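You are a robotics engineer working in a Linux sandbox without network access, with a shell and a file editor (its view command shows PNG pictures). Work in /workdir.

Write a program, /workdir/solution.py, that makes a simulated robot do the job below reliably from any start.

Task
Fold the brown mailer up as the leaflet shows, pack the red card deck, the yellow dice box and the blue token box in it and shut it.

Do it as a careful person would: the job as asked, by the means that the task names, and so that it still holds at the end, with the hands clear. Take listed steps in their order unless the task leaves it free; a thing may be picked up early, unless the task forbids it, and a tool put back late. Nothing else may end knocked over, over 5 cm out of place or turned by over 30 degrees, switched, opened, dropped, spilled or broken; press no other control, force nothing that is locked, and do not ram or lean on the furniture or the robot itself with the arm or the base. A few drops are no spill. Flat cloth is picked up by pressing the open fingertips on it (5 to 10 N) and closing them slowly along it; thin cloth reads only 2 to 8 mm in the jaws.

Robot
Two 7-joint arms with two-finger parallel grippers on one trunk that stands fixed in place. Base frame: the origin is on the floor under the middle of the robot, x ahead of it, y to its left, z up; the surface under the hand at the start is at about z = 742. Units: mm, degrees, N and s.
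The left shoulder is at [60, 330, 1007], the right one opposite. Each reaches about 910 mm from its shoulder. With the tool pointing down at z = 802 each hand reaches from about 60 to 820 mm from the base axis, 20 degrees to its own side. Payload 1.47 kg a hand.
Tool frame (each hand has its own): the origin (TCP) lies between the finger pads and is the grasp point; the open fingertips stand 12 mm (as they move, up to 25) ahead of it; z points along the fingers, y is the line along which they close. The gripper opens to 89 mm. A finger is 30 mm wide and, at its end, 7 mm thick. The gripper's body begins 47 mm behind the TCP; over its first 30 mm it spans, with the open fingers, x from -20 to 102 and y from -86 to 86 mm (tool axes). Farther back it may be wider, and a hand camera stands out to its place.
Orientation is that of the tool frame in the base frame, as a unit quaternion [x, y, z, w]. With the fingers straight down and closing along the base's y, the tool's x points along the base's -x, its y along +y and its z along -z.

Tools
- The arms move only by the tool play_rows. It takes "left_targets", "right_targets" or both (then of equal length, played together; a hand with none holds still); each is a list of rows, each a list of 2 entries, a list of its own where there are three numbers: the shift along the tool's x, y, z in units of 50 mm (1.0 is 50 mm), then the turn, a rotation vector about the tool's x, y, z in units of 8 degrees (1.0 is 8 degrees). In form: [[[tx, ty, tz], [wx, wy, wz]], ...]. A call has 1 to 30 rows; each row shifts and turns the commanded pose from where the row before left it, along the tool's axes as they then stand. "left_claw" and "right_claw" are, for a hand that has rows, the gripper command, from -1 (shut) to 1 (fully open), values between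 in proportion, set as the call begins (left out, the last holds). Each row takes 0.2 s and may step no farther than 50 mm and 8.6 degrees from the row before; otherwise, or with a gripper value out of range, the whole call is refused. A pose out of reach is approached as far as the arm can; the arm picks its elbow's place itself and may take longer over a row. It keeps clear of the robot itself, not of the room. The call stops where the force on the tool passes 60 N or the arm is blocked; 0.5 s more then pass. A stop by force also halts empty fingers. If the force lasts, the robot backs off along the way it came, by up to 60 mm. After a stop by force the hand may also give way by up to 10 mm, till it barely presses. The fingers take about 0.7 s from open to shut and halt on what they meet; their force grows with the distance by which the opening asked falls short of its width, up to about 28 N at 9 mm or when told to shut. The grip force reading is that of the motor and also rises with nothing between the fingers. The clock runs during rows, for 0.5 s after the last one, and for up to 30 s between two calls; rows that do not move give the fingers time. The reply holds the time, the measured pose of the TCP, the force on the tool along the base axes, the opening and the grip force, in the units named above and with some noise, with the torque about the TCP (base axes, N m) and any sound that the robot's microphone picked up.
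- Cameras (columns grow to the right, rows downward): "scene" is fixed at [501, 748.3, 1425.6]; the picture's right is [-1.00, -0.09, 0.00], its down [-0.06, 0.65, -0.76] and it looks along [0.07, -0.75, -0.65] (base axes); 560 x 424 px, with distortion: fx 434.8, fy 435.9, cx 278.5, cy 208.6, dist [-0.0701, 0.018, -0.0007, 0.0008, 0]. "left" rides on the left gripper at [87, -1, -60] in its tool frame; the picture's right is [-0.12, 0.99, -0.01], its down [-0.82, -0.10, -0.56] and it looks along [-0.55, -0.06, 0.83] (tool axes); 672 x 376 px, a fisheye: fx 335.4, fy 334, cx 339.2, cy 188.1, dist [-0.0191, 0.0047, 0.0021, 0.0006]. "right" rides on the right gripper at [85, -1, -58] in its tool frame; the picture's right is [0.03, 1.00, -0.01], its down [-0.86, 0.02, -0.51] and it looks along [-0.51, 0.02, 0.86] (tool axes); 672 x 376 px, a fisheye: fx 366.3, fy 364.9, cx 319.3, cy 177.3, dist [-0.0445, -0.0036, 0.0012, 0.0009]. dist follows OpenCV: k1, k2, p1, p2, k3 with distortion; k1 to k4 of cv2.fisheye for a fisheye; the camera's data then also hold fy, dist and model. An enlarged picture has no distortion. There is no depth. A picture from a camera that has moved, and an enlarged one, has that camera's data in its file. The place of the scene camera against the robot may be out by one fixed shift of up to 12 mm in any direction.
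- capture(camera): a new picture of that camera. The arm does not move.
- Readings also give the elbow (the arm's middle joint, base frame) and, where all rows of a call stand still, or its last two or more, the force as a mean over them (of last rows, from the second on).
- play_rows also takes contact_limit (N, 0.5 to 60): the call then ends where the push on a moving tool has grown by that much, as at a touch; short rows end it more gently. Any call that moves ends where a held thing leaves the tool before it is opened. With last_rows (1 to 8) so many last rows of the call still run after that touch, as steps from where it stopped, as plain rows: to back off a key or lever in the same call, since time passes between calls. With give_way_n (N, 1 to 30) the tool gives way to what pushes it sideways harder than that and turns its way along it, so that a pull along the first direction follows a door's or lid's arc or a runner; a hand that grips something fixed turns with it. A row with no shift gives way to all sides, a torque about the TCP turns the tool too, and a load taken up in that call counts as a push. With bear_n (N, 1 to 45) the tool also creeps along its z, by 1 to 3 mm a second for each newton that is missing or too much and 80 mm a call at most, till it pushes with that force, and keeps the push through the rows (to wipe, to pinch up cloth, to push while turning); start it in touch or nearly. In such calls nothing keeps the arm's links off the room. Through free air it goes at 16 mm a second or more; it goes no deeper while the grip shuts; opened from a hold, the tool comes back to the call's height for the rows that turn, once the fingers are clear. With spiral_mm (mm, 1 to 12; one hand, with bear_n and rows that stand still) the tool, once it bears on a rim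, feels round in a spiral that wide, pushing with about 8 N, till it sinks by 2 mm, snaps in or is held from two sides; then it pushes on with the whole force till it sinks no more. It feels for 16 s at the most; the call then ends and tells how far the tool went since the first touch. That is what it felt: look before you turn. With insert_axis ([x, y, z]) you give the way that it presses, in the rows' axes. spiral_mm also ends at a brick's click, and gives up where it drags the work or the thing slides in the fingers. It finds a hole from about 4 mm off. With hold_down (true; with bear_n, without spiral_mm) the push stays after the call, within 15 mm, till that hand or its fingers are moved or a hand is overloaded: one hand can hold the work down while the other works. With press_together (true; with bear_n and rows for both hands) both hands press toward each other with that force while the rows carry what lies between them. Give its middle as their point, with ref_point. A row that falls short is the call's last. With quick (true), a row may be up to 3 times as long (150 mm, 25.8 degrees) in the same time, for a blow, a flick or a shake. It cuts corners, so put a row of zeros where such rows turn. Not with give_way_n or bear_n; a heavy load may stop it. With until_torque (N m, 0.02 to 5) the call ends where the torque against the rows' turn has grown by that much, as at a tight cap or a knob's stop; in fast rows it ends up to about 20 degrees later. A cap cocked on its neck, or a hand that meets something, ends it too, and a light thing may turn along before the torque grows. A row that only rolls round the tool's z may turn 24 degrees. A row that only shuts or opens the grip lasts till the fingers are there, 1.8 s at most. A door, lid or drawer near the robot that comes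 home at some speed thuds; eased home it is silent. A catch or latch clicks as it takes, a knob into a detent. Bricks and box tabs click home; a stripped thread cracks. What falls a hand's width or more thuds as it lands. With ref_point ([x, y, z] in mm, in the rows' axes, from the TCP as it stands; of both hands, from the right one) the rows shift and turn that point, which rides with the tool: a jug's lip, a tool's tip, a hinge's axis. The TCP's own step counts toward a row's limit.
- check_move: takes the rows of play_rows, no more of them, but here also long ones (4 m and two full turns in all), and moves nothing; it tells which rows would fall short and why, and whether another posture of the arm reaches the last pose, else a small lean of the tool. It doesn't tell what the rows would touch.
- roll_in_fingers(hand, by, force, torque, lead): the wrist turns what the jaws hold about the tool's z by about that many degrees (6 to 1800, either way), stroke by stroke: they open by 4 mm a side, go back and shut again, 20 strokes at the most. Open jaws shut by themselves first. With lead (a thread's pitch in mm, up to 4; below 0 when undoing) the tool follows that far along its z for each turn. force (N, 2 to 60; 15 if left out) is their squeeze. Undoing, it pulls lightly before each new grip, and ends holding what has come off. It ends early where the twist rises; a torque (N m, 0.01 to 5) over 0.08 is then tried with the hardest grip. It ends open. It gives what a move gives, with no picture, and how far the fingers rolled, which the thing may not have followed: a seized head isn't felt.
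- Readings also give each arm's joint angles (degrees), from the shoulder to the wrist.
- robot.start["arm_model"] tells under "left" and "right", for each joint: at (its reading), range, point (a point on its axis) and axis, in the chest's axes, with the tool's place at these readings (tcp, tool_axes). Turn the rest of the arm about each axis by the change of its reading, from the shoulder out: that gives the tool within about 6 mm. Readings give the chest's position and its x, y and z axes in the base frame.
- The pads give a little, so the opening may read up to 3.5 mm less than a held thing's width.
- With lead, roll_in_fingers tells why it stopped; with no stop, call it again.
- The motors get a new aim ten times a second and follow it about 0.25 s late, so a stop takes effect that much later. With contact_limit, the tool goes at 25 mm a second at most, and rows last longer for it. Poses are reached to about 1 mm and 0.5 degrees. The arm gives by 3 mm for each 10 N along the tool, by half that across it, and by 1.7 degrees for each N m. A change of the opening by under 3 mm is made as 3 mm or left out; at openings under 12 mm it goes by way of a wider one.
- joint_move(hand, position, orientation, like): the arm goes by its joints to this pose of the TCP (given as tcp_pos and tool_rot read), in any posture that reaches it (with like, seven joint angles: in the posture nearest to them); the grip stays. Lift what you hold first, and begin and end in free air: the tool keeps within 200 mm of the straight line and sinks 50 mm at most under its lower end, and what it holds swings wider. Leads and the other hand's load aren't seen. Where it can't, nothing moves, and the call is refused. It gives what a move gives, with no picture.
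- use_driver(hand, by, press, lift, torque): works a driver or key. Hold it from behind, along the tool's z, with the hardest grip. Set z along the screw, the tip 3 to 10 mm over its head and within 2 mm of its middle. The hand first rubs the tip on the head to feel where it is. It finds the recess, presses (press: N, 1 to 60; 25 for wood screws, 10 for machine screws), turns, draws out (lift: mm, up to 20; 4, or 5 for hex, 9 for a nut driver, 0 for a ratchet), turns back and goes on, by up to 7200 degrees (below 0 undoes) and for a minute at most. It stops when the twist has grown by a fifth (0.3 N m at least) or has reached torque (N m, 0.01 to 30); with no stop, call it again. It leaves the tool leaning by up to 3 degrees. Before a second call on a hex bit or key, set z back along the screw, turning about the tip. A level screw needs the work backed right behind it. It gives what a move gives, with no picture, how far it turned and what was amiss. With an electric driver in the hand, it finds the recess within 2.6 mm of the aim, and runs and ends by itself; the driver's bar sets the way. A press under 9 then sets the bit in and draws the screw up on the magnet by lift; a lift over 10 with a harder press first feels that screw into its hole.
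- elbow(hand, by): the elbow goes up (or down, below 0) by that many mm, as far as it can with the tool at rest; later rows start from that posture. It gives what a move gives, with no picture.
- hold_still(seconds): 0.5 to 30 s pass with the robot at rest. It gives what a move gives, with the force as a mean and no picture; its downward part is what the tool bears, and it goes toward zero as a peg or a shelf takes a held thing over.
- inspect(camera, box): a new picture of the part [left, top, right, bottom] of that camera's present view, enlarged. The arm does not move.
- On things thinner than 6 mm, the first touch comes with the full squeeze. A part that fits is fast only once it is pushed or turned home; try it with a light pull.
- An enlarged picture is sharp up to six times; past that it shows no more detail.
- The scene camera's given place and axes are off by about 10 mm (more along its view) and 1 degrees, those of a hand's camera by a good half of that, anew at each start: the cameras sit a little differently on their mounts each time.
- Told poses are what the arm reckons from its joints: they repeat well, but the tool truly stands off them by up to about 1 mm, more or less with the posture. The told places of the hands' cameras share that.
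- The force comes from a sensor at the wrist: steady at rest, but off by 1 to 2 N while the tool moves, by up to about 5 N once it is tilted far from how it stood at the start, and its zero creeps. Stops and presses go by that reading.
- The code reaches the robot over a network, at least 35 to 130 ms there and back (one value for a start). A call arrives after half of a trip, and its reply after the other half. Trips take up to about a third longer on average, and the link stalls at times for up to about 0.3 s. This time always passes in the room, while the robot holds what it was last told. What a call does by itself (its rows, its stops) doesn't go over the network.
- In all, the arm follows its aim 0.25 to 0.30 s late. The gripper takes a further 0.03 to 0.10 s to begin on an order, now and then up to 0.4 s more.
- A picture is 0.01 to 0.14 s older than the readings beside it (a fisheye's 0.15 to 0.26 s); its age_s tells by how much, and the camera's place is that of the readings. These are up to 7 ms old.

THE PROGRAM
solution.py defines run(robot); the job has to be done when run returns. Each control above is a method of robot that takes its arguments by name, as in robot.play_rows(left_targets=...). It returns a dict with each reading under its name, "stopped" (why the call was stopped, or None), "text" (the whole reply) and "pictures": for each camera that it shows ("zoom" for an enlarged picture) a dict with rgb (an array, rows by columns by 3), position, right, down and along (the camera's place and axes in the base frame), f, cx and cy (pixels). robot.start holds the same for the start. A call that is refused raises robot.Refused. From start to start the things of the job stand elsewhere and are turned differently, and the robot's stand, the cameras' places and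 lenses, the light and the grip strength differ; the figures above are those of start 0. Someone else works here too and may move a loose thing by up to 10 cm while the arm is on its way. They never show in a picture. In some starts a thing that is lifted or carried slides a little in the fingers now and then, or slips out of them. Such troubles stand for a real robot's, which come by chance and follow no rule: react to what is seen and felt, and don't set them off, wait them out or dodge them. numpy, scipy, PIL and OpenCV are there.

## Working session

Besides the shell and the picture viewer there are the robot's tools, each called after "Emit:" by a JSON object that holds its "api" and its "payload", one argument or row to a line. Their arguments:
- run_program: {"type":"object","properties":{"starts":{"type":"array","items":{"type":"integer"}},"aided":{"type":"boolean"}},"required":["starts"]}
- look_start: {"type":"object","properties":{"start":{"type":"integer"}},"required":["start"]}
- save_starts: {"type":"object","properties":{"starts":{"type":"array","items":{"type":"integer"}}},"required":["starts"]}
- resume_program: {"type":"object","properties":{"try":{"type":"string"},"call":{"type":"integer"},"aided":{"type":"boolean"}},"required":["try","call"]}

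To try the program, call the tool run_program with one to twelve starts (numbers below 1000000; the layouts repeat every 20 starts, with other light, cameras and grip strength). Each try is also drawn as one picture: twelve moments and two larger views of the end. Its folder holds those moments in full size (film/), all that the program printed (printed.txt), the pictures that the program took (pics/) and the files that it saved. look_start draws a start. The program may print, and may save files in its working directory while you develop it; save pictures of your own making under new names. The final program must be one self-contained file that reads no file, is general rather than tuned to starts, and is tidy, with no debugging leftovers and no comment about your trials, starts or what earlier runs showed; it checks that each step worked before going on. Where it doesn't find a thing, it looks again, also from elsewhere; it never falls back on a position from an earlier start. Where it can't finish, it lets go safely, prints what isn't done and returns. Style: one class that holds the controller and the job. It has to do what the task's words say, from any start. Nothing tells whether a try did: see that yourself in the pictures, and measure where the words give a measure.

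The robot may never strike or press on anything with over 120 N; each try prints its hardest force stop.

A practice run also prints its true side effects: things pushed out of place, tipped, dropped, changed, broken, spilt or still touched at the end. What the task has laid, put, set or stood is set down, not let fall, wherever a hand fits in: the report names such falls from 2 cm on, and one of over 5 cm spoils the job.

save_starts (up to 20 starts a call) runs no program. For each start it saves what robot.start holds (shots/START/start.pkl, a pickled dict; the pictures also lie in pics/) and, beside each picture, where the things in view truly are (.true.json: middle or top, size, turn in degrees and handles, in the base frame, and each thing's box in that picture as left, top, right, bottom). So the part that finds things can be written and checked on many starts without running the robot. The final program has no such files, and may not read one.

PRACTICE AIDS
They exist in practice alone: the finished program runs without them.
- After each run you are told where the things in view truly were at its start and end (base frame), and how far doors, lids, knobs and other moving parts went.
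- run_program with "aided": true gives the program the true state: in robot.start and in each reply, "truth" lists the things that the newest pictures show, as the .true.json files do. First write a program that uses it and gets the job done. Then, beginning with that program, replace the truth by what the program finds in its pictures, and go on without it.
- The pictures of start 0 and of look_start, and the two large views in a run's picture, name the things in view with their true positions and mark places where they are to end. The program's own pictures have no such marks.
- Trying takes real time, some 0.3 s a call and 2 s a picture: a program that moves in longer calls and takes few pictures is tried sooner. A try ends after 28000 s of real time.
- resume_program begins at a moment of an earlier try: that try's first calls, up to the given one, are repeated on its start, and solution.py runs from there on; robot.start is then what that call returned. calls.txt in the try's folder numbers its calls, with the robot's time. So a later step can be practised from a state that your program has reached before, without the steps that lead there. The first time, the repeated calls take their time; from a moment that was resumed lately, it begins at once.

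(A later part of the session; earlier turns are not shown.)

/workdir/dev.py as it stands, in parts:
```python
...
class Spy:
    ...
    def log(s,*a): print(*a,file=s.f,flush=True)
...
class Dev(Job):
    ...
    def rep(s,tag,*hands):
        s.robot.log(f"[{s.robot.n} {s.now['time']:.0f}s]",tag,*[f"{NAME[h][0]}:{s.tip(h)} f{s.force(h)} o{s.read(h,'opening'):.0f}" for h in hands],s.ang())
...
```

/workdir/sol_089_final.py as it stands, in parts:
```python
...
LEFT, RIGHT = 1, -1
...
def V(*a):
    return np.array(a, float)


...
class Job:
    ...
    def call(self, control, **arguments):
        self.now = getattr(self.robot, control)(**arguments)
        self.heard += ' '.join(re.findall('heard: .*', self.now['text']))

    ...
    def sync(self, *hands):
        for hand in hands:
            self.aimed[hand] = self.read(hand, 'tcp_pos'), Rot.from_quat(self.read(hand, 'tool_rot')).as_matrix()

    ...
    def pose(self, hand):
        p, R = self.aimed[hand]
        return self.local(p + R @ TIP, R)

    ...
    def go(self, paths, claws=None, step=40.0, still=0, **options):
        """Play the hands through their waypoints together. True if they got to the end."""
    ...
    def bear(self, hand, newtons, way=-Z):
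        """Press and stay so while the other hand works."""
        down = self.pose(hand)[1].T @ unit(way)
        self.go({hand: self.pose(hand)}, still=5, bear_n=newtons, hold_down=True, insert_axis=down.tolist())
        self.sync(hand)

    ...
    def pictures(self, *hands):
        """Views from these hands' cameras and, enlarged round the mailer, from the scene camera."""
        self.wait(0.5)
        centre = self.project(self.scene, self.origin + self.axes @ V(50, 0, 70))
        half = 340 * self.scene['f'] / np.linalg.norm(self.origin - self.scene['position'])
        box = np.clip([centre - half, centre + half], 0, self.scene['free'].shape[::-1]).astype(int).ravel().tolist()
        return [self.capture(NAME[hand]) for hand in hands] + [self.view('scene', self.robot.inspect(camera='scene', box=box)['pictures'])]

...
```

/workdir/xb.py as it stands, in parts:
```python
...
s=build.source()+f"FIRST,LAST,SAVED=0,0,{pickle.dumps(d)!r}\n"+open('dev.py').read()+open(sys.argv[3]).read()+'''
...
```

Emit:
{"api": "run_program", "payload": {
  "starts": [100,101,103,105,106,111],
  "aided": true
}}

```text
start 100: the program ran to its end; ended at 228 s after 154 calls; force stops 0; side effects: none; picture: runs/090_start100/film.png
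truly, at the start (base frame, mm): brown mailer middle [495.0, 3.0, 743.0], turned -50.0 degrees; red card deck middle [476.0, 301.0, 750.0], turned -136.0 degrees; brown mailer inside top [498.0, 5.0, 745.0], turned -50.0 degrees; yellow dice box middle [572.0, -310.0, 750.0], turned -157.0 degrees; blue token box middle [754.0, -122.0, 749.0], turned -141.0 degrees; brown mailer left back ear middle [490.0, 158.0, 743.0], turned to 0.0 degrees (shut 90.0, open 0.0); brown mailer left lid wing middle [569.0, 213.0, 743.0], turned to 0.0 degrees (shut 90.0, open 0.0); brown mailer left outer wall middle [408.0, 108.0, 743.0], turned to -0.0 degrees (shut 90.0, open 0.0); brown mailer left wall top middle [383.0, 138.0, 743.0], turned to 0.0 degrees (shut 90.0, open 0.0); brown mailer back wall middle [569.0, 64.0, 743.0], turned to -0.0 degrees (shut 90.0, open 0.0); brown mailer left inner wall middle [358.0, 168.0, 743.0], turned to 0.0 degrees (shut 90.0, open 0.0); brown mailer lid middle [643.0, 125.0, 743.0], turned to -0.0 degrees (shut 90.0, open 0.0); brown mailer left front ear middle [343.0, 37.0, 743.0], turned to -0.0 degrees (shut 90.0, open 0.0); brown mailer tuck flap middle [713.0, 183.0, 743.0], turned to -0.0 degrees (shut 90.0, open 0.0); brown mailer front wall middle [420.0, -59.0, 743.0], turned to 0.0 degrees (shut 90.0, open 0.0); brown mailer right front ear middle [499.0, -153.0, 743.0], turned to -0.0 degrees (shut 90.0, open 0.0)
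truly, at the end (base frame, mm): brown mailer middle [459.0, -8.0, 743.0], turned -78.0 degrees; red card deck middle [621.0, 347.0, 750.0], turned -137.0 degrees; brown mailer inside top [463.0, -7.0, 745.0], turned -78.0 degrees; yellow dice box middle [572.0, -310.0, 750.0], turned -157.0 degrees; blue token box middle [732.0, -275.0, 749.0], turned -141.0 degrees; brown mailer left lid wing middle [504.0, 120.0, 874.0], turned to 1.1 degrees (shut 90.0, open 0.0); brown mailer tuck flap middle [534.0, 8.0, 965.0], turned to 1.0 degrees (shut 90.0, open 0.0); brown mailer right lid wing middle [552.0, -106.0, 874.0], turned to 1.0 degrees (shut 90.0, open 0.0); brown mailer lid middle [528.0, 7.0, 874.0], turned to 1.4 degrees (shut 90.0, open 0.0); brown mailer right front ear middle [405.0, -138.0, 778.0], turned to -43.5 degrees (shut 90.0, open 0.0); brown mailer left back ear middle [499.0, 126.0, 777.0], turned to -8.5 degrees (shut 90.0, open 0.0); brown mailer left front ear middle [357.0, 89.0, 778.0], turned to -43.5 degrees (shut 90.0, open 0.0); brown mailer left inner wall middle [414.0, 202.0, 743.0], turned to -0.1 degrees (shut 90.0, open 0.0); brown mailer left wall top middle [422.0, 164.0, 743.0], turned to 0.1 degrees (shut 90.0, open 0.0); brown mailer right back ear middle [551.0, -114.0, 777.0], turned to -8.5 degrees (shut 90.0, open 0.0); brown mailer left outer wall middle [430.0, 125.0, 743.0], turned to 0.0 degrees (shut 90.0, open 0.0)
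truly, parts that move: brown mailer left back ear turns from 90 (shut) to 0 (open) degrees: 0 at the start, -23.5 to 0.1 on the way, -8.5 at the end; brown mailer left lid wing turns from 90 (shut) to 0 (open) degrees: 0 at the start, 0 to 2.3 on the way, 1.1 at the end; brown mailer left outer wall turns from 90 (shut) to 0 (open) degrees: -0 at the start, -0 to 0.4 on the way, 0 at the end; brown mailer left wall top turns from 90 (shut) to 0 (open) degrees: 0 at the start, 0 to 0.1 on the way, 0.1 at the end; brown mailer back wall turns from 90 (shut) to 0 (open) degrees: -0 at the start, -0 to 147.8 on the way, 84.7 at the end; brown mailer left inner wall turns from 90 (shut) to 0 (open) degrees: 0 at the start, -0.1 to 0 on the way, -0.1 at the end; brown mailer lid turns from 90 (shut) to 0 (open) degrees: -0 at the start, -0.1 to 10.7 on the way, 1.4 at the end; brown mailer left front ear turns from 90 (shut) to 0 (open) degrees: -0 at the start, -78.9 to -0 on the way, -43.5 at the end
cpu 16

start 101: the program ran to its end; ended at 192 s after 126 calls; force stops 0; side effects: none; picture: runs/090_start101/film.png
truly, at the start (base frame, mm): brown mailer middle [529.0, -87.0, 732.0], turned -93.0 degrees; red card deck middle [639.0, 283.0, 739.0], turned 34.0 degrees; brown mailer inside top [533.0, -88.0, 733.0], turned -93.0 degrees; yellow dice box middle [715.0, -290.0, 738.0], turned -2.0 degrees; blue token box middle [616.0, -442.0, 738.0], turned -3.0 degrees; brown mailer right inner wall middle [517.0, -300.0, 732.0], turned to 0.0 degrees (shut 90.0, open 0.0); brown mailer right wall top middle [519.0, -261.0, 732.0], turned to 0.0 degrees (shut 90.0, open 0.0); brown mailer right outer wall middle [521.0, -221.0, 732.0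], turned to -0.0 degrees (shut 90.0, open 0.0); brown mailer left front ear middle [446.0, 36.0, 732.0], turned to -0.0 degrees (shut 90.0, open 0.0); brown mailer right front ear middle [433.0, -200.0, 732.0], turned to -0.0 degrees (shut 90.0, open 0.0); brown mailer left wall top middle [539.0, 86.0, 732.0], turned to 0.0 degrees (shut 90.0, open 0.0); brown mailer left inner wall middle [541.0, 125.0, 732.0], turned to 0.0 degrees (shut 90.0, open 0.0); brown mailer left outer wall middle [536.0, 46.0, 732.0], turned to -0.0 degrees (shut 90.0, open 0.0); brown mailer right back ear middle [612.0, -210.0, 732.0], turned to 0.0 degrees (shut 90.0, open 0.0); brown mailer front wall middle [439.0, -82.0, 732.0], turned to -0.0 degrees (shut 90.0, open 0.0); brown mailer left back ear middle [625.0, 26.0, 732.0], turned to 0.0 degrees (shut 90.0, open 0.0)
truly, at the end (base frame, mm): brown mailer middle [473.0, -101.0, 732.0], turned -78.0 degrees; red card deck middle [639.0, 283.0, 739.0], turned 34.0 degrees; brown mailer inside top [477.0, -100.0, 733.0], turned -78.0 degrees; yellow dice box middle [715.0, -290.0, 738.0], turned -2.0 degrees; blue token box middle [616.0, -442.0, 738.0], turned -3.0 degrees; brown mailer left lid wing middle [507.0, 22.0, 857.0], turned to 0.9 degrees (shut 90.0, open 0.0); brown mailer tuck flap middle [532.0, -88.0, 943.0], turned to 1.1 degrees (shut 90.0, open 0.0); brown mailer right lid wing middle [554.0, -199.0, 857.0], turned to 0.9 degrees (shut 90.0, open 0.0); brown mailer lid middle [531.0, -89.0, 858.0], turned to 1.3 degrees (shut 90.0, open 0.0); brown mailer right front ear middle [419.0, -227.0, 762.0], turned to -43.4 degrees (shut 90.0, open 0.0); brown mailer left back ear middle [509.0, 27.0, 767.0],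 turned to -14.8 degrees (shut 90.0, open 0.0); brown mailer left front ear middle [372.0, -9.0, 762.0], turned to -43.4 degrees (shut 90.0, open 0.0); brown mailer left inner wall middle [429.0, 107.0, 732.0], turned to 0.2 degrees (shut 90.0, open 0.0); brown mailer left wall top middle [437.0, 69.0, 732.0], turned to 0.2 degrees (shut 90.0, open 0.0); brown mailer left outer wall middle [445.0, 30.0, 732.0], turned to 0.0 degrees (shut 90.0, open 0.0); brown mailer right back ear middle [559.0, -203.0, 767.0], turned to -14.8 degrees (shut 90.0, open 0.0)
truly, parts that move: brown mailer right inner wall turns from 90 (shut) to 0 (open) degrees: 0 at the start, 0 to 1.7 on the way, 0.1 at the end; brown mailer right wall top turns from 90 (shut) to 0 (open) degrees: 0 at the start, -0.1 to 2 on the way, -0.1 at the end; brown mailer right outer wall turns from 90 (shut) to 0 (open) degrees: -0 at the start, -0 to 4.4 on the way, 0 at the end; brown mailer left front ear turns from 90 (shut) to 0 (open) degrees: -0 at the start, -78.9 to -0 on the way, -43.4 at the end; brown mailer right front ear turns from 90 (shut) to 0 (open) degrees: -0 at the start, -78.9 to -0 on the way, -43.4 at the end; brown mailer left wall top turns from 90 (shut) to 0 (open) degrees: 0 at the start, 0 to 0.2 on the way, 0.2 at the end; brown mailer left inner wall turns from 90 (shut) to 0 (open) degrees: 0 at the start, 0 to 0.2 on the way, 0.2 at the end; brown mailer left outer wall turns from 90 (shut) to 0 (open) degrees: -0 at the start, -0.3 to 0.4 on the way, 0 at the end
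cpu 12

start 103: the program ran to its end; ended at 239 s after 168 calls; force stops 0; side effects: order hangs over the edge; picture: runs/090_start103/film.png
truly, at the start (base frame, mm): brown mailer middle [553.0, -158.0, 743.0], turned -100.0 degrees; red card deck middle [626.0, -414.0, 749.0], turned 124.0 degrees; brown mailer inside top [557.0, -159.0, 745.0], turned -100.0 degrees; yellow dice box middle [468.0, -482.0, 750.0], turned -12.0 degrees; blue token box middle [826.0, 52.0, 750.0], turned -38.0 degrees; brown mailer left front ear middle [485.0, -29.0, 743.0], turned to -0.0 degrees (shut 90.0, open 0.0); brown mailer left inner wall middle [589.0, 43.0, 743.0], turned to 0.0 degrees (shut 90.0, open 0.0); brown mailer left wall top middle [582.0, 6.0, 743.0], turned to 0.0 degrees (shut 90.0, open 0.0); brown mailer left outer wall middle [576.0, -32.0, 743.0], turned to -0.0 degrees (shut 90.0, open 0.0); brown mailer right front ear middle [444.0, -256.0, 743.0], turned to -0.0 degrees (shut 90.0, open 0.0); brown mailer right inner wall middle [516.0, -359.0, 743.0], turned to 0.0 degrees (shut 90.0, open 0.0); brown mailer right wall top middle [523.0, -322.0, 743.0], turned to 0.0 degrees (shut 90.0, open 0.0); brown mailer right outer wall middle [530.0, -284.0, 743.0], turned to -0.0 degrees (shut 90.0, open 0.0); brown mailer front wall middle [464.0, -142.0, 743.0], turned to 0.0 degrees (shut 90.0, open 0.0); brown mailer left back ear middle [661.0, -61.0, 743.0], turned to 0.0 degrees (shut 90.0, open 0.0); brown mailer right back ear middle [620.0, -288.0, 743.0], turned to 0.0 degrees (shut 90.0, open 0.0)
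truly, at the end (base frame, mm): brown mailer middle [479.0, -163.0, 743.0], turned -81.0 degrees; red card deck middle [644.0, -467.0, 749.0], turned 124.0 degrees; brown mailer inside top [483.0, -162.0, 745.0], turned -81.0 degrees; yellow dice box middle [445.0, -546.0, 750.0], turned -13.0 degrees; blue token box middle [680.0, 194.0, 750.0], turned -38.0 degrees; brown mailer left lid wing middle [514.0, -48.0, 866.0], turned to 0.0 degrees (shut 90.0, open 0.0); brown mailer tuck flap middle [532.0, -155.0, 952.0], turned to 1.1 degrees (shut 90.0, open 0.0); brown mailer right lid wing middle [547.0, -262.0, 866.0], turned to 0.0 degrees (shut 90.0, open 0.0); brown mailer lid middle [530.0, -155.0, 867.0], turned to -5.5 degrees (shut 90.0, open 0.0); brown mailer right front ear middle [417.0, -282.0, 772.0], turned to -43.5 degrees (shut 90.0, open 0.0); brown mailer left front ear middle [383.0, -68.0, 772.0], turned to -43.4 degrees (shut 90.0, open 0.0); brown mailer left back ear middle [531.0, -44.0, 777.0], turned to -39.3 degrees (shut 90.0, open 0.0); brown mailer left inner wall middle [447.0, 39.0, 743.0], turned to 0.0 degrees (shut 90.0, open 0.0); brown mailer left wall top middle [453.0, 2.0, 743.0], turned to 0.0 degrees (shut 90.0, open 0.0); brown mailer left outer wall middle [459.0, -36.0, 743.0], turned to 0.1 degrees (shut 90.0, open 0.0); brown mailer right wall top middle [504.0, -327.0, 743.0], turned to -0.1 degrees (shut 90.0, open 0.0)
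truly, parts that move: brown mailer left front ear turns from 90 (shut) to 0 (open) degrees: -0 at the start, -78.9 to -0 on the way, -43.4 at the end; brown mailer left inner wall turns from 90 (shut) to 0 (open) degrees: 0 at the start, 0 to 0 on the way, 0 at the end; brown mailer left wall top turns from 90 (shut) to 0 (open) degrees: 0 at the start, 0 to 0 on the way, 0 at the end; brown mailer left outer wall turns from 90 (shut) to 0 (open) degrees: -0 at the start, -0.3 to 0.3 on the way, 0.1 at the end; brown mailer right front ear turns from 90 (shut) to 0 (open) degrees: -0 at the start, -78.9 to -0 on the way, -43.5 at the end; brown mailer right inner wall turns from 90 (shut) to 0 (open) degrees: 0 at the start, 0 to 1.7 on the way, 0.1 at the end; brown mailer right wall top turns from 90 (shut) to 0 (open) degrees: 0 at the start, -0.1 to 1.9 on the way, -0.1 at the end; brown mailer right outer wall turns from 90 (shut) to 0 (open) degrees: -0 at the start, -0 to 4.1 on the way, 0 at the end
cpu 17

start 105: the program ran to its end; ended at 202 s after 127 calls; force stops 0; side effects: none; picture: runs/090_start105/film.png
truly, at the start (base frame, mm): brown mailer middle [556.0, 121.0, 748.0], turned -131.0 degrees; red card deck middle [696.0, 382.0, 755.0], turned 149.0 degrees; brown mailer inside top [560.0, 118.0, 750.0], turned -131.0 degrees; yellow dice box middle [654.0, -205.0, 755.0], turned 172.0 degrees; blue token box middle [506.0, -250.0, 755.0], turned -125.0 degrees; brown mailer front wall middle [486.0, 182.0, 748.0], turned to 0.0 degrees (shut 90.0, open 0.0); brown mailer left front ear middle [573.0, 281.0, 748.0], turned to -0.0 degrees (shut 90.0, open 0.0); brown mailer right inner wall middle [418.0,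 -40.0, 748.0], turned to 0.0 degrees (shut 90.0, open 0.0); brown mailer right wall top middle [441.0, -13.0, 748.0], turned to 0.0 degrees (shut 90.0, open 0.0); brown mailer right back ear middle [540.0, -40.0, 748.0], turned to 0.0 degrees (shut 90.0, open 0.0); brown mailer right outer wall middle [464.0, 14.0, 748.0], turned to -0.0 degrees (shut 90.0, open 0.0); brown mailer right lid wing middle [618.0, -92.0, 748.0], turned to 0.0 degrees (shut 90.0, open 0.0); brown mailer left outer wall middle [649.0, 227.0, 748.0], turned to -0.0 degrees (shut 90.0, open 0.0); brown mailer right front ear middle [400.0, 81.0, 748.0], turned to -0.0 degrees (shut 90.0, open 0.0); brown mailer left wall top middle [672.0, 255.0, 748.0], turned to 0.0 degrees (shut 90.0, open 0.0); brown mailer left inner wall middle [695.0, 281.0, 748.0], turned to 0.0 degrees (shut 90.0, open 0.0)
truly, at the end (base frame, mm): brown mailer middle [474.0, 117.0, 748.0], turned -79.0 degrees; red card deck middle [696.0, 382.0, 755.0], turned 149.0 degrees; brown mailer inside top [478.0, 118.0, 750.0], turned -79.0 degrees; yellow dice box middle [654.0, -205.0, 755.0], turned 172.0 degrees; blue token box middle [506.0, -250.0, 755.0], turned -125.0 degrees; brown mailer left lid wing middle [510.0, 247.0, 873.0], turned to 0.4 degrees (shut 90.0, open 0.0); brown mailer tuck flap middle [530.0, 127.0, 962.0], turned to 1.1 degrees (shut 90.0, open 0.0); brown mailer right lid wing middle [554.0, 9.0, 873.0], turned to 0.4 degrees (shut 90.0, open 0.0); brown mailer lid middle [532.0, 128.0, 873.0], turned to 1.0 degrees (shut 90.0, open 0.0); brown mailer right front ear middle [414.0, -21.0, 777.0], turned to -43.4 degrees (shut 90.0, open 0.0); brown mailer left front ear middle [369.0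, 224.0, 777.0], turned to -43.4 degrees (shut 90.0, open 0.0); brown mailer left back ear middle [522.0, 257.0, 780.0], turned to -26.1 degrees (shut 90.0, open 0.0); brown mailer left inner wall middle [435.0, 326.0, 749.0], turned to -0.0 degrees (shut 90.0, open 0.0); brown mailer left wall top middle [441.0, 291.0, 749.0], turned to 0.0 degrees (shut 90.0, open 0.0); brown mailer left outer wall middle [448.0, 255.0, 749.0], turned to 0.0 degrees (shut 90.0, open 0.0); brown mailer right wall top middle [506.0, -57.0, 749.0], turned to -0.1 degrees (shut 90.0, open 0.0)
truly, parts that move: brown mailer front wall turns from 90 (shut) to 0 (open) degrees: 0 at the start, 0 to 161.6 on the way, 82.2 at the end; brown mailer left front ear turns from 90 (shut) to 0 (open) degrees: -0 at the start, -78.9 to -0 on the way, -43.4 at the end; brown mailer right inner wall turns from 90 (shut) to 0 (open) degrees: 0 at the start, 0 to 1.7 on the way, 0.1 at the end; brown mailer right wall top turns from 90 (shut) to 0 (open) degrees: 0 at the start, -0.1 to 2 on the way, -0.1 at the end; brown mailer right back ear turns from 90 (shut) to 0 (open) degrees: 0 at the start, -50.4 to 0.1 on the way, -26.1 at the end; brown mailer right outer wall turns from 90 (shut) to 0 (open) degrees: -0 at the start, -0 to 4.5 on the way, 0 at the end; brown mailer right lid wing turns from 90 (shut) to 0 (open) degrees: 0 at the start, 0 to 0.7 on the way, 0.4 at the end; brown mailer left outer wall turns from 90 (shut) to 0 (open) degrees: -0 at the start, -0 to 0.7 on the way, 0 at the end
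cpu 12

start 106: the program ran to its end; ended at 242 s after 168 calls; force stops 0; side effects: none; picture: runs/090_start106/film.png
truly, at the start (base frame, mm): brown mailer middle [466.0, -199.0, 747.0], turned -112.0 degrees; red card deck middle [525.0, -533.0, 753.0], turned -69.0 degrees; brown mailer inside top [470.0, -201.0, 748.0], turned -112.0 degrees; yellow dice box middle [788.0, 15.0, 753.0], turned 160.0 degrees; blue token box middle [556.0, -422.0, 753.0], turned -21.0 degrees; brown mailer left front ear middle [423.0, -50.0, 747.0], turned to -0.0 degrees (shut 90.0, open 0.0); brown mailer left wall top middle [529.0, -41.0, 747.0], turned to 0.0 degrees (shut 90.0, open 0.0); brown mailer left inner wall middle [543.0, -7.0, 747.0], turned to 0.0 degrees (shut 90.0, open 0.0); brown mailer left outer wall middle [515.0, -76.0, 747.0], turned to 0.0 degrees (shut 90.0, open 0.0); brown mailer left back ear middle [599.0, -121.0, 747.0], turned to 0.0 degrees (shut 90.0, open 0.0); brown mailer front wall middle [377.0, -164.0, 747.0], turned to 0.0 degrees (shut 90.0, open 0.0); brown mailer right inner wall middle [388.0, -391.0, 747.0], turned to 0.0 degrees (shut 90.0, open 0.0); brown mailer right wall top middle [402.0, -357.0, 747.0], turned to 0.0 degrees (shut 90.0, open 0.0); brown mailer right back ear middle [508.0, -348.0, 747.0], turned to 0.0 degrees (shut 90.0, open 0.0); brown mailer right outer wall middle [416.0, -322.0, 747.0], turned to 0.0 degrees (shut 90.0, open 0.0); brown mailer back wall middle [555.0, -235.0, 747.0], turned to -0.0 degrees (shut 90.0, open 0.0)
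truly, at the end (base frame, mm): brown mailer middle [426.0, -180.0, 747.0], turned -84.0 degrees; red card deck middle [517.0, -561.0, 753.0], turned -69.0 degrees; brown mailer inside top [431.0, -180.0, 748.0], turned -84.0 degrees; yellow dice box middle [722.0, 77.0, 753.0], turned 160.0 degrees; blue token box middle [356.0, -547.0, 753.0], turned -21.0 degrees; brown mailer tuck flap middle [490.0, -173.0, 966.0], turned to 1.1 degrees (shut 90.0, open 0.0); brown mailer right lid wing middle [502.0, -285.0, 875.0], turned to 0.6 degrees (shut 90.0, open 0.0); brown mailer left lid wing middle [477.0, -61.0, 875.0], turned to 0.6 degrees (shut 90.0, open 0.0); brown mailer lid middle [490.0, -173.0, 875.0], turned to 1.0 degrees (shut 90.0, open 0.0); brown mailer right front ear middle [356.0, -304.0, 777.0], turned to -43.4 degrees (shut 90.0, open 0.0); brown mailer left back ear middle [484.0, -52.0, 779.0], turned to -19.1 degrees (shut 90.0, open 0.0); brown mailer right back ear middle [511.0, -292.0, 779.0], turned to -19.1 degrees (shut 90.0, open 0.0); brown mailer left front ear middle [330.0, -75.0, 777.0], turned to -43.4 degrees (shut 90.0, open 0.0); brown mailer left inner wall middle [403.0, 26.0, 747.0], turned to 0.0 degrees (shut 90.0, open 0.0); brown mailer right wall top middle [445.0, -349.0, 747.0], turned to -0.1 degrees (shut 90.0, open 0.0); brown mailer left wall top middle [408.0, -11.0, 747.0], turned to 0.0 degrees (shut 90.0, open 0.0)
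truly, parts that move: brown mailer left front ear turns from 90 (shut) to 0 (open) degrees: -0 at the start, -78.9 to -0 on the way, -43.4 at the end; brown mailer left wall top turns from 90 (shut) to 0 (open) degrees: 0 at the start, 0 to 0 on the way, 0 at the end; brown mailer left inner wall turns from 90 (shut) to 0 (open) degrees: 0 at the start, 0 to 0 on the way, 0 at the end; brown mailer left outer wall turns from 90 (shut) to 0 (open) degrees: 0 at the start, 0 to 0.4 on the way, 0 at the end; brown mailer left back ear turns from 90 (shut) to 0 (open) degrees: 0 at the start, -39.6 to 0.1 on the way, -19.1 at the end; brown mailer front wall turns from 90 (shut) to 0 (open) degrees: 0 at the start, 0 to 161.8 on the way, 84.3 at the end; brown mailer right inner wall turns from 90 (shut) to 0 (open) degrees: 0 at the start, 0 to 1.6 on the way, 0.1 at the end; brown mailer right wall top turns from 90 (shut) to 0 (open) degrees: 0 at the start, -0.1 to 1.9 on the way, -0.1 at the end
cpu 17

start 111: the program ran to its end; ended at 224 s after 155 calls; force stops 0; side effects: order hangs over the edge; picture: runs/090_start111/film.png
truly, at the start (base frame, mm): brown mailer middle [588.0, -18.0, 738.0], turned -118.0 degrees; red card deck middle [704.0, 298.0, 744.0], turned 112.0 degrees; brown mailer inside top [591.0, -20.0, 739.0], turned -118.0 degrees; yellow dice box middle [849.0, -301.0, 744.0], turned 179.0 degrees; blue token box middle [671.0, -403.0, 745.0], turned 51.0 degrees; brown mailer front wall middle [509.0, 24.0, 738.0], turned to 0.0 degrees (shut 90.0, open 0.0); brown mailer left front ear middle [565.0, 125.0, 738.0], turned to -0.0 degrees (shut 90.0, open 0.0); brown mailer right inner wall middle [490.0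, -201.0, 738.0], turned to 0.0 degrees (shut 90.0, open 0.0); brown mailer right front ear middle [456.0, -78.0, 738.0], turned to -0.0 degrees (shut 90.0, open 0.0); brown mailer right wall top middle [508.0, -167.0, 738.0], turned to 0.0 degrees (shut 90.0, open 0.0); brown mailer right outer wall middle [527.0, -133.0, 738.0], turned to -0.0 degrees (shut 90.0, open 0.0); brown mailer left outer wall middle [649.0, 97.0, 738.0], turned to -0.0 degrees (shut 90.0, open 0.0); brown mailer left wall top middle [668.0, 131.0, 738.0], turned to 0.0 degrees (shut 90.0, open 0.0); brown mailer right back ear middle [612.0, -161.0, 738.0], turned to 0.0 degrees (shut 90.0, open 0.0); brown mailer left inner wall middle [686.0, 165.0, 738.0], turned to 0.0 degrees (shut 90.0, open 0.0); brown mailer back wall middle [667.0, -61.0, 738.0], turned to -0.0 degrees (shut 90.0, open 0.0)
truly, at the end (base frame, mm): brown mailer middle [490.0, -27.0, 738.0], turned -78.0 degrees; red card deck middle [704.0, 298.0, 744.0], turned 112.0 degrees; brown mailer inside top [494.0, -26.0, 739.0], turned -78.0 degrees; yellow dice box middle [724.0, -256.0, 744.0], turned 179.0 degrees; blue token box middle [671.0, -403.0, 745.0], turned 51.0 degrees; brown mailer left lid wing middle [511.0, 89.0, 861.0], turned to 0.2 degrees (shut 90.0, open 0.0); brown mailer tuck flap middle [528.0, -19.0, 945.0], turned to 1.1 degrees (shut 90.0, open 0.0); brown mailer right lid wing middle [558.0, -124.0, 861.0], turned to 0.2 degrees (shut 90.0, open 0.0); brown mailer lid middle [534.0, -17.0, 861.0], turned to 0.5 degrees (shut 90.0, open 0.0); brown mailer right front ear middle [437.0, -150.0, 767.0], turned to -43.4 degrees (shut 90.0, open 0.0); brown mailer left front ear middle [390.0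, 62.0, 767.0], turned to -43.4 degrees (shut 90.0, open 0.0); brown mailer left back ear middle [531.0, 95.0, 773.0], turned to -36.3 degrees (shut 90.0, open 0.0); brown mailer left inner wall middle [445.0, 175.0, 738.0], turned to -0.0 degrees (shut 90.0, open 0.0); brown mailer left wall top middle [454.0, 138.0, 738.0], turned to 0.0 degrees (shut 90.0, open 0.0); brown mailer left outer wall middle [462.0, 100.0, 738.0], turned to 0.0 degrees (shut 90.0, open 0.0); brown mailer right wall top middle [527.0, -192.0, 738.0], turned to -0.1 degrees (shut 90.0, open 0.0)
truly, parts that move: brown mailer front wall turns from 90 (shut) to 0 (open) degrees: 0 at the start, 0 to 161.8 on the way, 74.7 at the end; brown mailer left front ear turns from 90 (shut) to 0 (open) degrees: -0 at the start, -78.9 to -0 on the way, -43.4 at the end; brown mailer right inner wall turns from 90 (shut) to 0 (open) degrees: 0 at the start, 0 to 1.6 on the way, 0.1 at the end; brown mailer right front ear turns from 90 (shut) to 0 (open) degrees: -0 at the start, -78.9 to -0 on the way, -43.4 at the end; brown mailer right wall top turns from 90 (shut) to 0 (open) degrees: 0 at the start, -0.1 to 1.9 on the way, -0.1 at the end; brown mailer right outer wall turns from 90 (shut) to 0 (open) degrees: -0 at the start, -0 to 4.3 on the way, 0 at the end; brown mailer left outer wall turns from 90 (shut) to 0 (open) degrees: -0 at the start, -0.5 to 0.6 on the way, 0 at the end; brown mailer left wall top turns from 90 (shut) to 0 (open) degrees: 0 at the start, 0 to 0 on the way, 0 at the end
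cpu 15
```

```bash
cd /workdir && for d in runs/090_*; do echo $d; grep -h -B2 -A2 "passed its limit" $d/log.txt | cut -c1-190; done | head -60
```

```text
runs/090_start100
runs/090_start101
runs/090_start103
runs/090_start105
runs/090_start106
runs/090_start111
```

```bash
cd /workdir && python3 - <<'E'
import glob
for d in sorted(glob.glob('runs/089_*')):
    L=[l.split() for l in open(d+'/calls.txt')]
    n=[int(l[0]) for l in L]; t=[float(l[1]) for l in L]; k=[l[3] for l in L]
    for i in range(1,len(L)-1):
        if k[i]==k[i+1]=='hold_still': print(d,'double hold',[(n[j],round(t[j]-t[j-1],1),k[j][:4]) for j in range(i-3,i+2)],t[i])
    i=[i for i in range(1,len(L)) if k[i]=='hold_still' and t[i]-t[i-1]>2.5 and k[i-1]!='inspect' and k[i+1]!='capture'][0]
    print('   ',d[-3:],[(n[j],round(t[j]-t[j-1],1),k[j][:4]) for j in range(i-6,i+2)])
E
for d in runs/090_*; do grep -h -m3 " 80 \| 150 \| far " $d/log.txt | cut -c1-170; done; cat xb.py
```

```text
runs/089_start100 double hold [(91, 3.7, 'play'), (92, 2.6, 'play'), (93, 1.8, 'play'), (94, 1.2, 'hold'), (95, 4.4, 'hold')] 136.4
    100 [(89, 4.4, 'join'), (90, 1.6, 'play'), (91, 3.7, 'play'), (92, 2.6, 'play'), (93, 1.8, 'play'), (94, 1.2, 'hold'), (95, 4.4, 'hold'), (96, 2.3, 'play')]
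runs/089_start101 double hold [(63, 3.8, 'play'), (64, 2.7, 'play'), (65, 1.8, 'play'), (66, 1.4, 'hold'), (67, 4.2, 'hold')] 99.8
    101 [(61, 4.1, 'join'), (62, 1.6, 'play'), (63, 3.8, 'play'), (64, 2.7, 'play'), (65, 1.8, 'play'), (66, 1.4, 'hold'), (67, 4.2, 'hold'), (68, 2.4, 'play')]
    102 [(61, 0.1, 'insp'), (62, 3.6, 'join'), (63, 1.6, 'play'), (64, 3.9, 'play'), (65, 2.6, 'play'), (66, 1.8, 'play'), (67, 5.6, 'hold'), (68, 2.4, 'play')]
runs/089_start103 double hold [(105, 3.8, 'play'), (106, 2.6, 'play'), (107, 1.8, 'play'), (108, 1.2, 'hold'), (109, 4.3, 'hold')] 147.8
    103 [(103, 3.7, 'join'), (104, 2.3, 'play'), (105, 3.8, 'play'), (106, 2.6, 'play'), (107, 1.8, 'play'), (108, 1.2, 'hold'), (109, 4.3, 'hold'), (110, 3.2, 'play')]
    104 [(74, 0.2, 'insp'), (75, 3.8, 'join'), (76, 1.6, 'play'), (77, 3.8, 'play'), (78, 2.6, 'play'), (79, 1.8, 'play'), (80, 5.5, 'hold'), (81, 2.4, 'play')]
    105 [(63, 1.8, 'play'), (64, 4.1, 'play'), (65, 2.6, 'play'), (66, 1.7, 'play'), (67, 1.9, 'play'), (68, 1.8, 'play'), (69, 5.6, 'hold'), (70, 2.4, 'play')]
runs/089_start106 double hold [(105, 3.8, 'play'), (106, 2.6, 'play'), (107, 1.8, 'play'), (108, 1.6, 'hold'), (109, 4.0, 'hold')] 151.5
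    106 [(103, 3.6, 'join'), (104, 1.6, 'play'), (105, 3.8, 'play'), (106, 2.6, 'play'), (107, 1.8, 'play'), (108, 1.6, 'hold'), (109, 4.0, 'hold'), (110, 2.4, 'play')]
    107 [(89, 0.1, 'insp'), (90, 3.9, 'join'), (91, 1.6, 'play'), (92, 3.8, 'play'), (93, 2.7, 'play'), (94, 1.7, 'play'), (95, 5.6, 'hold'), (96, 2.4, 'play')]
    108 [(74, 0.2, 'insp'), (75, 4.5, 'join'), (76, 1.7, 'play'), (77, 3.9, 'play'), (78, 2.6, 'play'), (79, 1.9, 'play'), (80, 5.6, 'hold'), (81, 2.4, 'play')]
    109 [(74, 0.2, 'insp'), (75, 4.2, 'join'), (76, 1.6, 'play'), (77, 3.8, 'play'), (78, 2.7, 'play'), (79, 1.8, 'play'), (80, 5.6, 'hold'), (81, 2.4, 'play')]
    110 [(60, 0.1, 'insp'), (61, 4.6, 'join'), (62, 1.6, 'play'), (63, 3.8, 'play'), (64, 2.6, 'play'), (65, 1.8, 'play'), (66, 5.6, 'hold'), (67, 2.4, 'play')]
runs/089_start111 double hold [(90, 3.8, 'play'), (91, 2.6, 'play'), (92, 1.7, 'play'), (93, 1.4, 'hold'), (94, 4.1, 'hold')] 134.2
    111 [(88, 3.8, 'join'), (89, 1.7, 'play'), (90, 3.8, 'play'), (91, 2.6, 'play'), (92, 1.7, 'play'), (93, 1.4, 'hold'), (94, 4.1, 'hold'), (95, 2.4, 'play')]
[91 132s] 80 l:[-81.1  29.4  54.6] f[-3.  -0.6 -2.7] o0 r:[ 33.6 -44.    1.9] f[-1.4 -0.5 28.5] o0 FW=76 M=[4.5 1.6 1.1] -1 t0
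[92 134s] 150 l:[-17.5  28.9  38.7] f[-5.5  1.7  8.1] o0 r:[ 33.6 -44.    1.9] f[-1.1 -0.6 28.2] o0 FW=141 LFE=-11 RFE=-11 M=[4.5 1.6 1.1] -1 t0
[94 142s] far l:[-6.3 27.8 22.1] f[-10.7   7.   27.6] o0 r:[ 34.6 -44.7   2. ] f[ 0.8 -0.8 27. ] o0 FW=162 LFE=-79 RFE=-79 M=[6.3 0.2 1.1] -1 t0
[63 94s] 80 l:[-74.8  29.   56. ] f[-3.  -2.2 -1.9] o0 r:[ 39.6 -43.9   2.4] f[-0.9 -0.7 26.1] o0 FW=76 M=[4.7 1.5 1.8] -2 t0
[64 97s] 150 l:[-10.5  28.1  39.9] f[-7.   1.3  6.7] o0 r:[ 39.9 -44.    2.4] f[-2.5 -2.1 28.5] o0 FW=140 LFE=-10 RFE=-10 M=[5.7 1.4 1.8] -2 t0
[66 104s] far l:[ 2.8 27.1 22.7] f[-13.3   8.3  26.1] o0 r:[ 41.6 -45.4   2.4] f[ 0.9 -2.3 27.9] o0 FW=162 LFE=-79 RFE=-79 M=[8.7 0.3 1.8] -3 t0
[105 143s] 80 l:[-74.6  29.5  52.3] f[-2.7 -0.9 -1. ] o0 r:[ 33.8 -43.1   2. ] f[-6.6 -3.1 26.5] o0 FW=79 M=[3.8 1.1 1.3] -1 t0
[106 145s] 150 l:[-16.8  29.1  37.8] f[-8.9  3.8  6.9] o0 r:[ 33.9 -43.1   2.1] f[-7.1 -3.6 27.1] o0 FW=141 LFE=-10 RFE=-10 M=[3.8 1.1 1.3] -1 t0
[108 153s] far l:[-5.7 28.5 21.9] f[-18.6  10.9  23.9] o0 r:[ 35.  -43.5   2.1] f[-6.  -4.2 28.1] o0 FW=162 LFE=-79 RFE=-79 M=[5.  0.3 1.3] -2 t0
[64 104s] 80 r:[-81.8 -29.4  48.3] f[-3.3  1.2 -2.9] o0 l:[26.4 43.7  2.3] f[-2.2  1.5 28.4] o0 FW=74 M=[ 5.3 -1.9  1.2] 2 t0
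[65 106s] 150 r:[-25.4 -28.3  36.6] f[-6.5 -1.5  5.9] o0 l:[26.4 43.7  2.3] f[-1.9  1.5 28.1] o0 FW=138 LFE=-6 RFE=-6 M=[ 5.3 -1.9  1.2] 2 t0
[67 114s] far r:[-13.2 -27.1  20.6] f[-14.2 -10.   25.4] o0 l:[27.5 44.9  2.3] f[-0.3  2.2 27. ] o0 FW=162 LFE=-79 RFE=-79 M=[ 7.3 -1.   1.2] 2 t0
[105 146s] 80 l:[-81.5  29.1  50.8] f[-2.7 -0.7 -2.8] o0 r:[ 27.2 -44.    2.4] f[-2.  -1.4 29. ] o0 FW=77 M=[4.  1.1 1.6] -1 t0
[106 149s] 150 l:[-22.5  28.8  37.1] f[-6.8  3.1  6. ] o0 r:[ 27.5 -44.2   2.4] f[-1.  -0.9 27.8] o0 FW=140 LFE=-9 RFE=-9 M=[5.  1.3 1.6] -1 t0
[108 156s] far l:[-7.8 27.  21. ] f[-13.6   9.6  25.9] o0 r:[ 29.6 -45.6   2.2] f[ 1.3 -2.9 28.1] o0 FW=162 LFE=-79 RFE=-79 M=[9.3 0.4 1.6] -2 t0
[78 113s] 80 l:[-74.2  29.6  53.9] f[-2.2 -0.9 -1.7] o0 r:[ 37.9 -44.2   2.2] f[-3.3 -2.1 27. ] o0 FW=76 M=[4.3 1.7 0.7] -1 t0
[79 115s] 150 l:[-11.3  28.7  38.4] f[-7.3  2.   7.7] o0 r:[ 38.  -44.2   2.2] f[-2.7 -2.  26.5] o0 FW=140 LFE=-10 RFE=-10 M=[4.3 1.7 0.7] -1 t0
[81 123s] far l:[ 1.4 28.  21.7] f[-14.5   9.3  25.4] o0 r:[ 39.4 -44.7   2.5] f[-1.  -3.6 26.8] o0 FW=162 LFE=-79 RFE=-79 M=[7.3 0.8 0.7] -2 t0
"""xb.py rundir pkl expfile : resume experiment"""
import sys,pickle,build
d=pickle.load(open(f'runs/{sys.argv[1]}/{sys.argv[2]}.pkl','rb')); d.pop('now',0); d.pop('truth',0)
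s=build.source()+f"FIRST,LAST,SAVED=0,0,{pickle.dumps(d)!r}\n"+open('dev.py').read()+open(sys.argv[3]).read()+'''
def run(robot):
    s=Dev(Spy(robot)); s.__dict__.update(pickle.loads(SAVED)); s.scene['free']=np.zeros((424,560))
    try: exp(s)
    except (RuntimeError,robot.Refused) as e: print('TROUBLE',e); s.rep(f'TROUBLE {e}',LEFT,RIGHT)
'''
compile(s,'s','exec'); open('solution.py','w').write(s); print('built')
```

```bash
cd /workdir && ls runs/090_start106/*.pkl runs/090_start103/*.pkl | tr '\n' ' '; cat > e72.py <<'E'

def exp(s):
    hand=LEFT; arc=s.front_arc
    s.rep('start',hand,-hand)
    s.bear(hand,32,arc(hand,160)[0]-arc(hand,155)[0]); s.rep('bear',hand,-hand)
    for i in range(4):
        s.call('hold_still',seconds=0.5 if i else 5); s.rep('hold',hand,-hand)
        if s.now['stopped']: s.robot.log(s.now['text'])
    s.pictures(LEFT,RIGHT)
E
python3 xb.py 090_start106 look102 e72.py
```

```text
runs/090_start103/look033.pkl runs/090_start103/look037.pkl runs/090_start103/look051.pkl runs/090_start103/look065.pkl runs/090_start103/look079.pkl runs/090_start103/look086.pkl runs/090_start103/look095.pkl runs/090_start103/look102.pkl runs/090_start103/look116.pkl runs/090_start103/look120.pkl runs/090_start103/look126.pkl runs/090_start103/look134.pkl runs/090_start103/look146.pkl runs/090_start103/look154.pkl runs/090_start103/look168.pkl runs/090_start103/step1.pkl runs/090_start103/step2.pkl runs/090_start106/look033.pkl runs/090_start106/look037.pkl runs/090_start106/look051.pkl runs/090_start106/look065.pkl runs/090_start106/look079.pkl runs/090_start106/look086.pkl runs/090_start106/look095.pkl runs/090_start106/look102.pkl runs/090_start106/look116.pkl runs/090_start106/look120.pkl runs/090_start106/look126.pkl runs/090_start106/look134.pkl runs/090_start106/look146.pkl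 runs/090_start106/look154.pkl runs/090_start106/look168.pkl runs/090_start106/step1.pkl runs/090_start106/step2.pkl built
```

Emit:
{"api": "resume_program", "payload": {
  "try": "089_start106",
  "call": 106,
  "aided": true
}}

```text
start 106: the program ran to its end; ended at 160 s after 9 calls; force stops 0; side effects: order is still touched; order front is still touched; picture: runs/091_start106/film.png
truly, at the start (base frame, mm): brown mailer middle [466.0, -199.0, 747.0], turned -112.0 degrees; red card deck middle [525.0, -533.0, 753.0], turned -69.0 degrees; brown mailer inside top [470.0, -201.0, 748.0], turned -112.0 degrees; yellow dice box middle [788.0, 15.0, 753.0], turned 160.0 degrees; blue token box middle [556.0, -422.0, 753.0], turned -21.0 degrees; brown mailer left front ear middle [423.0, -50.0, 747.0], turned to -0.0 degrees (shut 90.0, open 0.0); brown mailer left wall top middle [529.0, -41.0, 747.0], turned to 0.0 degrees (shut 90.0, open 0.0); brown mailer left inner wall middle [543.0, -7.0, 747.0], turned to 0.0 degrees (shut 90.0, open 0.0); brown mailer left outer wall middle [515.0, -76.0, 747.0], turned to 0.0 degrees (shut 90.0, open 0.0); brown mailer left back ear middle [599.0, -121.0, 747.0], turned to 0.0 degrees (shut 90.0, open 0.0); brown mailer front wall middle [377.0, -164.0, 747.0], turned to 0.0 degrees (shut 90.0, open 0.0); brown mailer right inner wall middle [388.0, -391.0, 747.0], turned to 0.0 degrees (shut 90.0, open 0.0); brown mailer right wall top middle [402.0, -357.0, 747.0], turned to 0.0 degrees (shut 90.0, open 0.0); brown mailer right back ear middle [508.0, -348.0, 747.0], turned to 0.0 degrees (shut 90.0, open 0.0); brown mailer right outer wall middle [416.0, -322.0, 747.0], turned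 to 0.0 degrees (shut 90.0, open 0.0); brown mailer back wall middle [555.0, -235.0, 747.0], turned to -0.0 degrees (shut 90.0, open 0.0)
truly, at the end (base frame, mm): brown mailer middle [467.0, -172.0, 747.0], turned -105.0 degrees; red card deck middle [517.0, -563.0, 753.0], turned -69.0 degrees; brown mailer inside top [471.0, -174.0, 748.0], turned -105.0 degrees; yellow dice box middle [723.0, 78.0, 753.0], turned 160.0 degrees; brown mailer front wall middle [438.0, -165.0, 757.0], turned to 161.8 degrees (shut 90.0, open 0.0); brown mailer left front ear middle [454.0, -65.0, 782.0], turned to -78.9 degrees (shut 90.0, open 0.0); brown mailer right front ear middle [403.0, -259.0, 782.0], turned to -78.9 degrees (shut 90.0, open 0.0); brown mailer right outer wall middle [433.0, -301.0, 747.0], turned to 0.1 degrees (shut 90.0, open 0.0); brown mailer back wall middle [560.0, -197.0, 747.0], turned to 0.0 degrees (shut 90.0, open 0.0); brown mailer right back ear middle [527.0, -315.0, 747.0], turned to 0.3 degrees (shut 90.0, open 0.0); brown mailer left outer wall middle [501.0, -44.0, 747.0], turned to 0.3 degrees (shut 90.0, open 0.0); brown mailer right wall top middle [423.0, -337.0, 747.0], turned to 0.0 degrees (shut 90.0, open 0.0); brown mailer left wall top middle [510.0, -8.0, 747.0], turned to 0.0 degrees (shut 90.0, open 0.0); brown mailer left back ear middle [589.0, -78.0, 747.0], turned to 0.1 degrees (shut 90.0, open 0.0); brown mailer right inner wall middle [414.0, -373.0, 747.0], turned to 0.0 degrees (shut 90.0, open 0.0); brown mailer lid middle [651.0, -221.0, 747.0], turned to -0.0 degrees (shut 90.0, open 0.0)
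truly, parts that move: brown mailer left front ear turns from 90 (shut) to 0 (open) degrees: -0 at the start, -78.9 to -0 on the way, -78.9 at the end; brown mailer left wall top turns from 90 (shut) to 0 (open) degrees: 0 at the start, 0 to 0 on the way, 0 at the end; brown mailer left inner wall turns from 90 (shut) to 0 (open) degrees: 0 at the start, 0 to 0 on the way, 0 at the end; brown mailer left outer wall turns from 90 (shut) to 0 (open) degrees: 0 at the start, 0 to 0.3 on the way, 0.3 at the end; brown mailer left back ear turns from 90 (shut) to 0 (open) degrees: 0 at the start, 0 to 0.1 on the way, 0.1 at the end; brown mailer front wall turns from 90 (shut) to 0 (open) degrees: 0 at the start, 0 to 161.8 on the way, 161.8 at the end; brown mailer right inner wall turns from 90 (shut) to 0 (open) degrees: 0 at the start, 0 to 0 on the way, 0 at the end; brown mailer right wall top turns from 90 (shut) to 0 (open) degrees: 0 at the start, 0 to 0 on the way, 0 at the end
```

```bash
cd /workdir && d=$(ls -d runs/091*); echo $d; cut -c1-330 $d/log.txt | head -50; ls $d/pics $d/film
```

```text
runs/091_start106
[0 148s] start l:[-23.1  42.4  37.2] f[-6.1  2.2  5.8] o0 r:[ 29.  -27.7   2.1] f[-0.8 -0.7 27. ] o0 FW=139 LFE=-8 RFE=-8 M=[ 5.1 16.9  1.6] 1 t0
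[1 150s] bear l:[-11.6  42.2  23.6] f[-10.1   5.5  16.9] o0 r:[ 30.3 -28.3   2.1] f[ 0.2 -1.5 27.2] o0 FW=159 LFE=-67 RFE=-67 M=[ 7.2 16.4  1.6] 1 t0
[2 155s] hold l:[-8.7 41.5 20.8] f[-13.9   8.8  25.6] o0 r:[ 31.1 -28.9   2. ] f[ 1.8 -2.5 27.6] o0 FW=162 LFE=-79 RFE=-79 M=[ 9.4 15.9  1.6] -0 t0
[3 156s] hold l:[-8.7 41.5 20.8] f[-14.2   9.2  26.8] o0 r:[ 31.1 -28.9   2.1] f[ 2.1 -2.6 27.5] o0 FW=162 LFE=-79 RFE=-79 M=[ 9.4 15.9  1.6] -0 t0
[4 158s] hold l:[-8.6 41.4 20.8] f[-14.1   9.2  26.7] o0 r:[ 31.1 -28.9   2.1] f[ 2.2 -2.7 27.5] o0 FW=162 LFE=-79 RFE=-79 M=[ 9.4 15.9  1.6] -0 t0
[5 159s] hold l:[-8.6 41.4 20.8] f[-14.    9.1  26.7] o0 r:[ 31.2 -28.9   2.1] f[ 2.2 -2.7 27.5] o0 FW=162 LFE=-79 RFE=-79 M=[ 9.4 15.9  1.6] -0 t0
runs/091_start106/film:
00_0s.png
01_14s.png
02_31s.png
03_44s.png
04_56s.png
05_68s.png
06_85s.png
07_99s.png
08_111s.png
09_126s.png
10_150s.png
11_160s.png

runs/091_start106/pics:
138_left.json
138_left.png
139_right.json
139_right.png
140_zoom.json
140_zoom.png
```

```bash
cd /workdir && cat > e73.py <<'E'

def exp(s):
    hand=LEFT; arc=s.front_arc
    s.sync(LEFT,RIGHT); p0=s.pose(hand)
    for k,way in enumerate([V(0,0,-1),V(-0.15,0.15,-1),V(0.15,0.1,-1)]+[V(0.41,0,-1)]*6):
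        s.rep(f'start {way}',hand,-hand)
        s.bear(hand,32,way); s.rep('bear',hand,-hand)
        s.call('hold_still',seconds=3); s.rep('hold',hand,-hand)
        if s.now['stopped']: s.robot.log(s.now['text']); s.sync(-hand); s.bear(-hand,28)
        s.sync(hand); s.go({hand:p0},step=6)
E
python3 xb.py 090_start106 look102 e73.py
```

```text
built
```

Emit:
{"api": "resume_program", "payload": {
  "try": "089_start106",
  "call": 106,
  "aided": true
}}

```text
start 106: the program ran to its end; ended at 209 s after 27 calls; force stops 0; side effects: order is still touched; order front is still touched; picture: runs/092_start106/film.png
truly, at the start (base frame, mm): brown mailer middle [466.0, -199.0, 747.0], turned -112.0 degrees; red card deck middle [525.0, -533.0, 753.0], turned -69.0 degrees; brown mailer inside top [470.0, -201.0, 748.0], turned -112.0 degrees; yellow dice box middle [788.0, 15.0, 753.0], turned 160.0 degrees; blue token box middle [556.0, -422.0, 753.0], turned -21.0 degrees; brown mailer left front ear middle [423.0, -50.0, 747.0], turned to -0.0 degrees (shut 90.0, open 0.0); brown mailer left wall top middle [529.0, -41.0, 747.0], turned to 0.0 degrees (shut 90.0, open 0.0); brown mailer left inner wall middle [543.0, -7.0, 747.0], turned to 0.0 degrees (shut 90.0, open 0.0); brown mailer left outer wall middle [515.0, -76.0, 747.0], turned to 0.0 degrees (shut 90.0, open 0.0); brown mailer left back ear middle [599.0, -121.0, 747.0], turned to 0.0 degrees (shut 90.0, open 0.0); brown mailer front wall middle [377.0, -164.0, 747.0], turned to 0.0 degrees (shut 90.0, open 0.0); brown mailer right inner wall middle [388.0, -391.0, 747.0], turned to 0.0 degrees (shut 90.0, open 0.0); brown mailer right wall top middle [402.0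, -357.0, 747.0], turned to 0.0 degrees (shut 90.0, open 0.0); brown mailer right back ear middle [508.0, -348.0, 747.0], turned to 0.0 degrees (shut 90.0, open 0.0); brown mailer right outer wall middle [416.0, -322.0, 747.0], turned to 0.0 degrees (shut 90.0, open 0.0); brown mailer back wall middle [555.0, -235.0, 747.0], turned to -0.0 degrees (shut 90.0, open 0.0)
truly, at the end (base frame, mm): brown mailer middle [470.0, -174.0, 747.0], turned -106.0 degrees; red card deck middle [517.0, -563.0, 753.0], turned -69.0 degrees; brown mailer inside top [474.0, -176.0, 748.0], turned -106.0 degrees; yellow dice box middle [723.0, 78.0, 753.0], turned 160.0 degrees; brown mailer front wall middle [439.0, -165.0, 763.0], turned to 152.1 degrees (shut 90.0, open 0.0); brown mailer left front ear middle [458.0, -56.0, 782.0], turned to -56.2 degrees (shut 90.0, open 0.0); brown mailer right outer wall middle [433.0, -302.0, 747.0], turned to 0.1 degrees (shut 90.0, open 0.0); brown mailer right front ear middle [397.0, -268.0, 782.0], turned to -56.2 degrees (shut 90.0, open 0.0); brown mailer back wall middle [562.0, -201.0, 747.0], turned to 0.0 degrees (shut 90.0, open 0.0); brown mailer right back ear middle [526.0, -318.0, 747.0], turned to 0.2 degrees (shut 90.0, open 0.0); brown mailer left outer wall middle [506.0, -47.0, 747.0], turned to 0.2 degrees (shut 90.0, open 0.0); brown mailer right wall top middle [422.0, -338.0, 747.0], turned to 0.0 degrees (shut 90.0, open 0.0); brown mailer left wall top middle [517.0, -11.0, 747.0], turned to 0.0 degrees (shut 90.0, open 0.0); brown mailer right inner wall middle [412.0, -373.0, 747.0], turned to 0.0 degrees (shut 90.0, open 0.0); brown mailer left back ear middle [594.0, -83.0, 747.0], turned to 0.1 degrees (shut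 90.0, open 0.0); brown mailer lid middle [653.0, -227.0, 747.0], turned to -0.0 degrees (shut 90.0, open 0.0)
truly, parts that move: brown mailer left front ear turns from 90 (shut) to 0 (open) degrees: -0 at the start, -78.9 to -0 on the way, -56.2 at the end; brown mailer left wall top turns from 90 (shut) to 0 (open) degrees: 0 at the start, 0 to 0 on the way, 0 at the end; brown mailer left inner wall turns from 90 (shut) to 0 (open) degrees: 0 at the start, 0 to 0 on the way, 0 at the end; brown mailer left outer wall turns from 90 (shut) to 0 (open) degrees: 0 at the start, 0 to 0.2 on the way, 0.2 at the end; brown mailer left back ear turns from 90 (shut) to 0 (open) degrees: 0 at the start, 0 to 0.1 on the way, 0.1 at the end; brown mailer front wall turns from 90 (shut) to 0 (open) degrees: 0 at the start, 0 to 161.6 on the way, 152.1 at the end; brown mailer right inner wall turns from 90 (shut) to 0 (open) degrees: 0 at the start, 0 to 0 on the way, 0 at the end; brown mailer right wall top turns from 90 (shut) to 0 (open) degrees: 0 at the start, 0 to 0 on the way, 0 at the end
```

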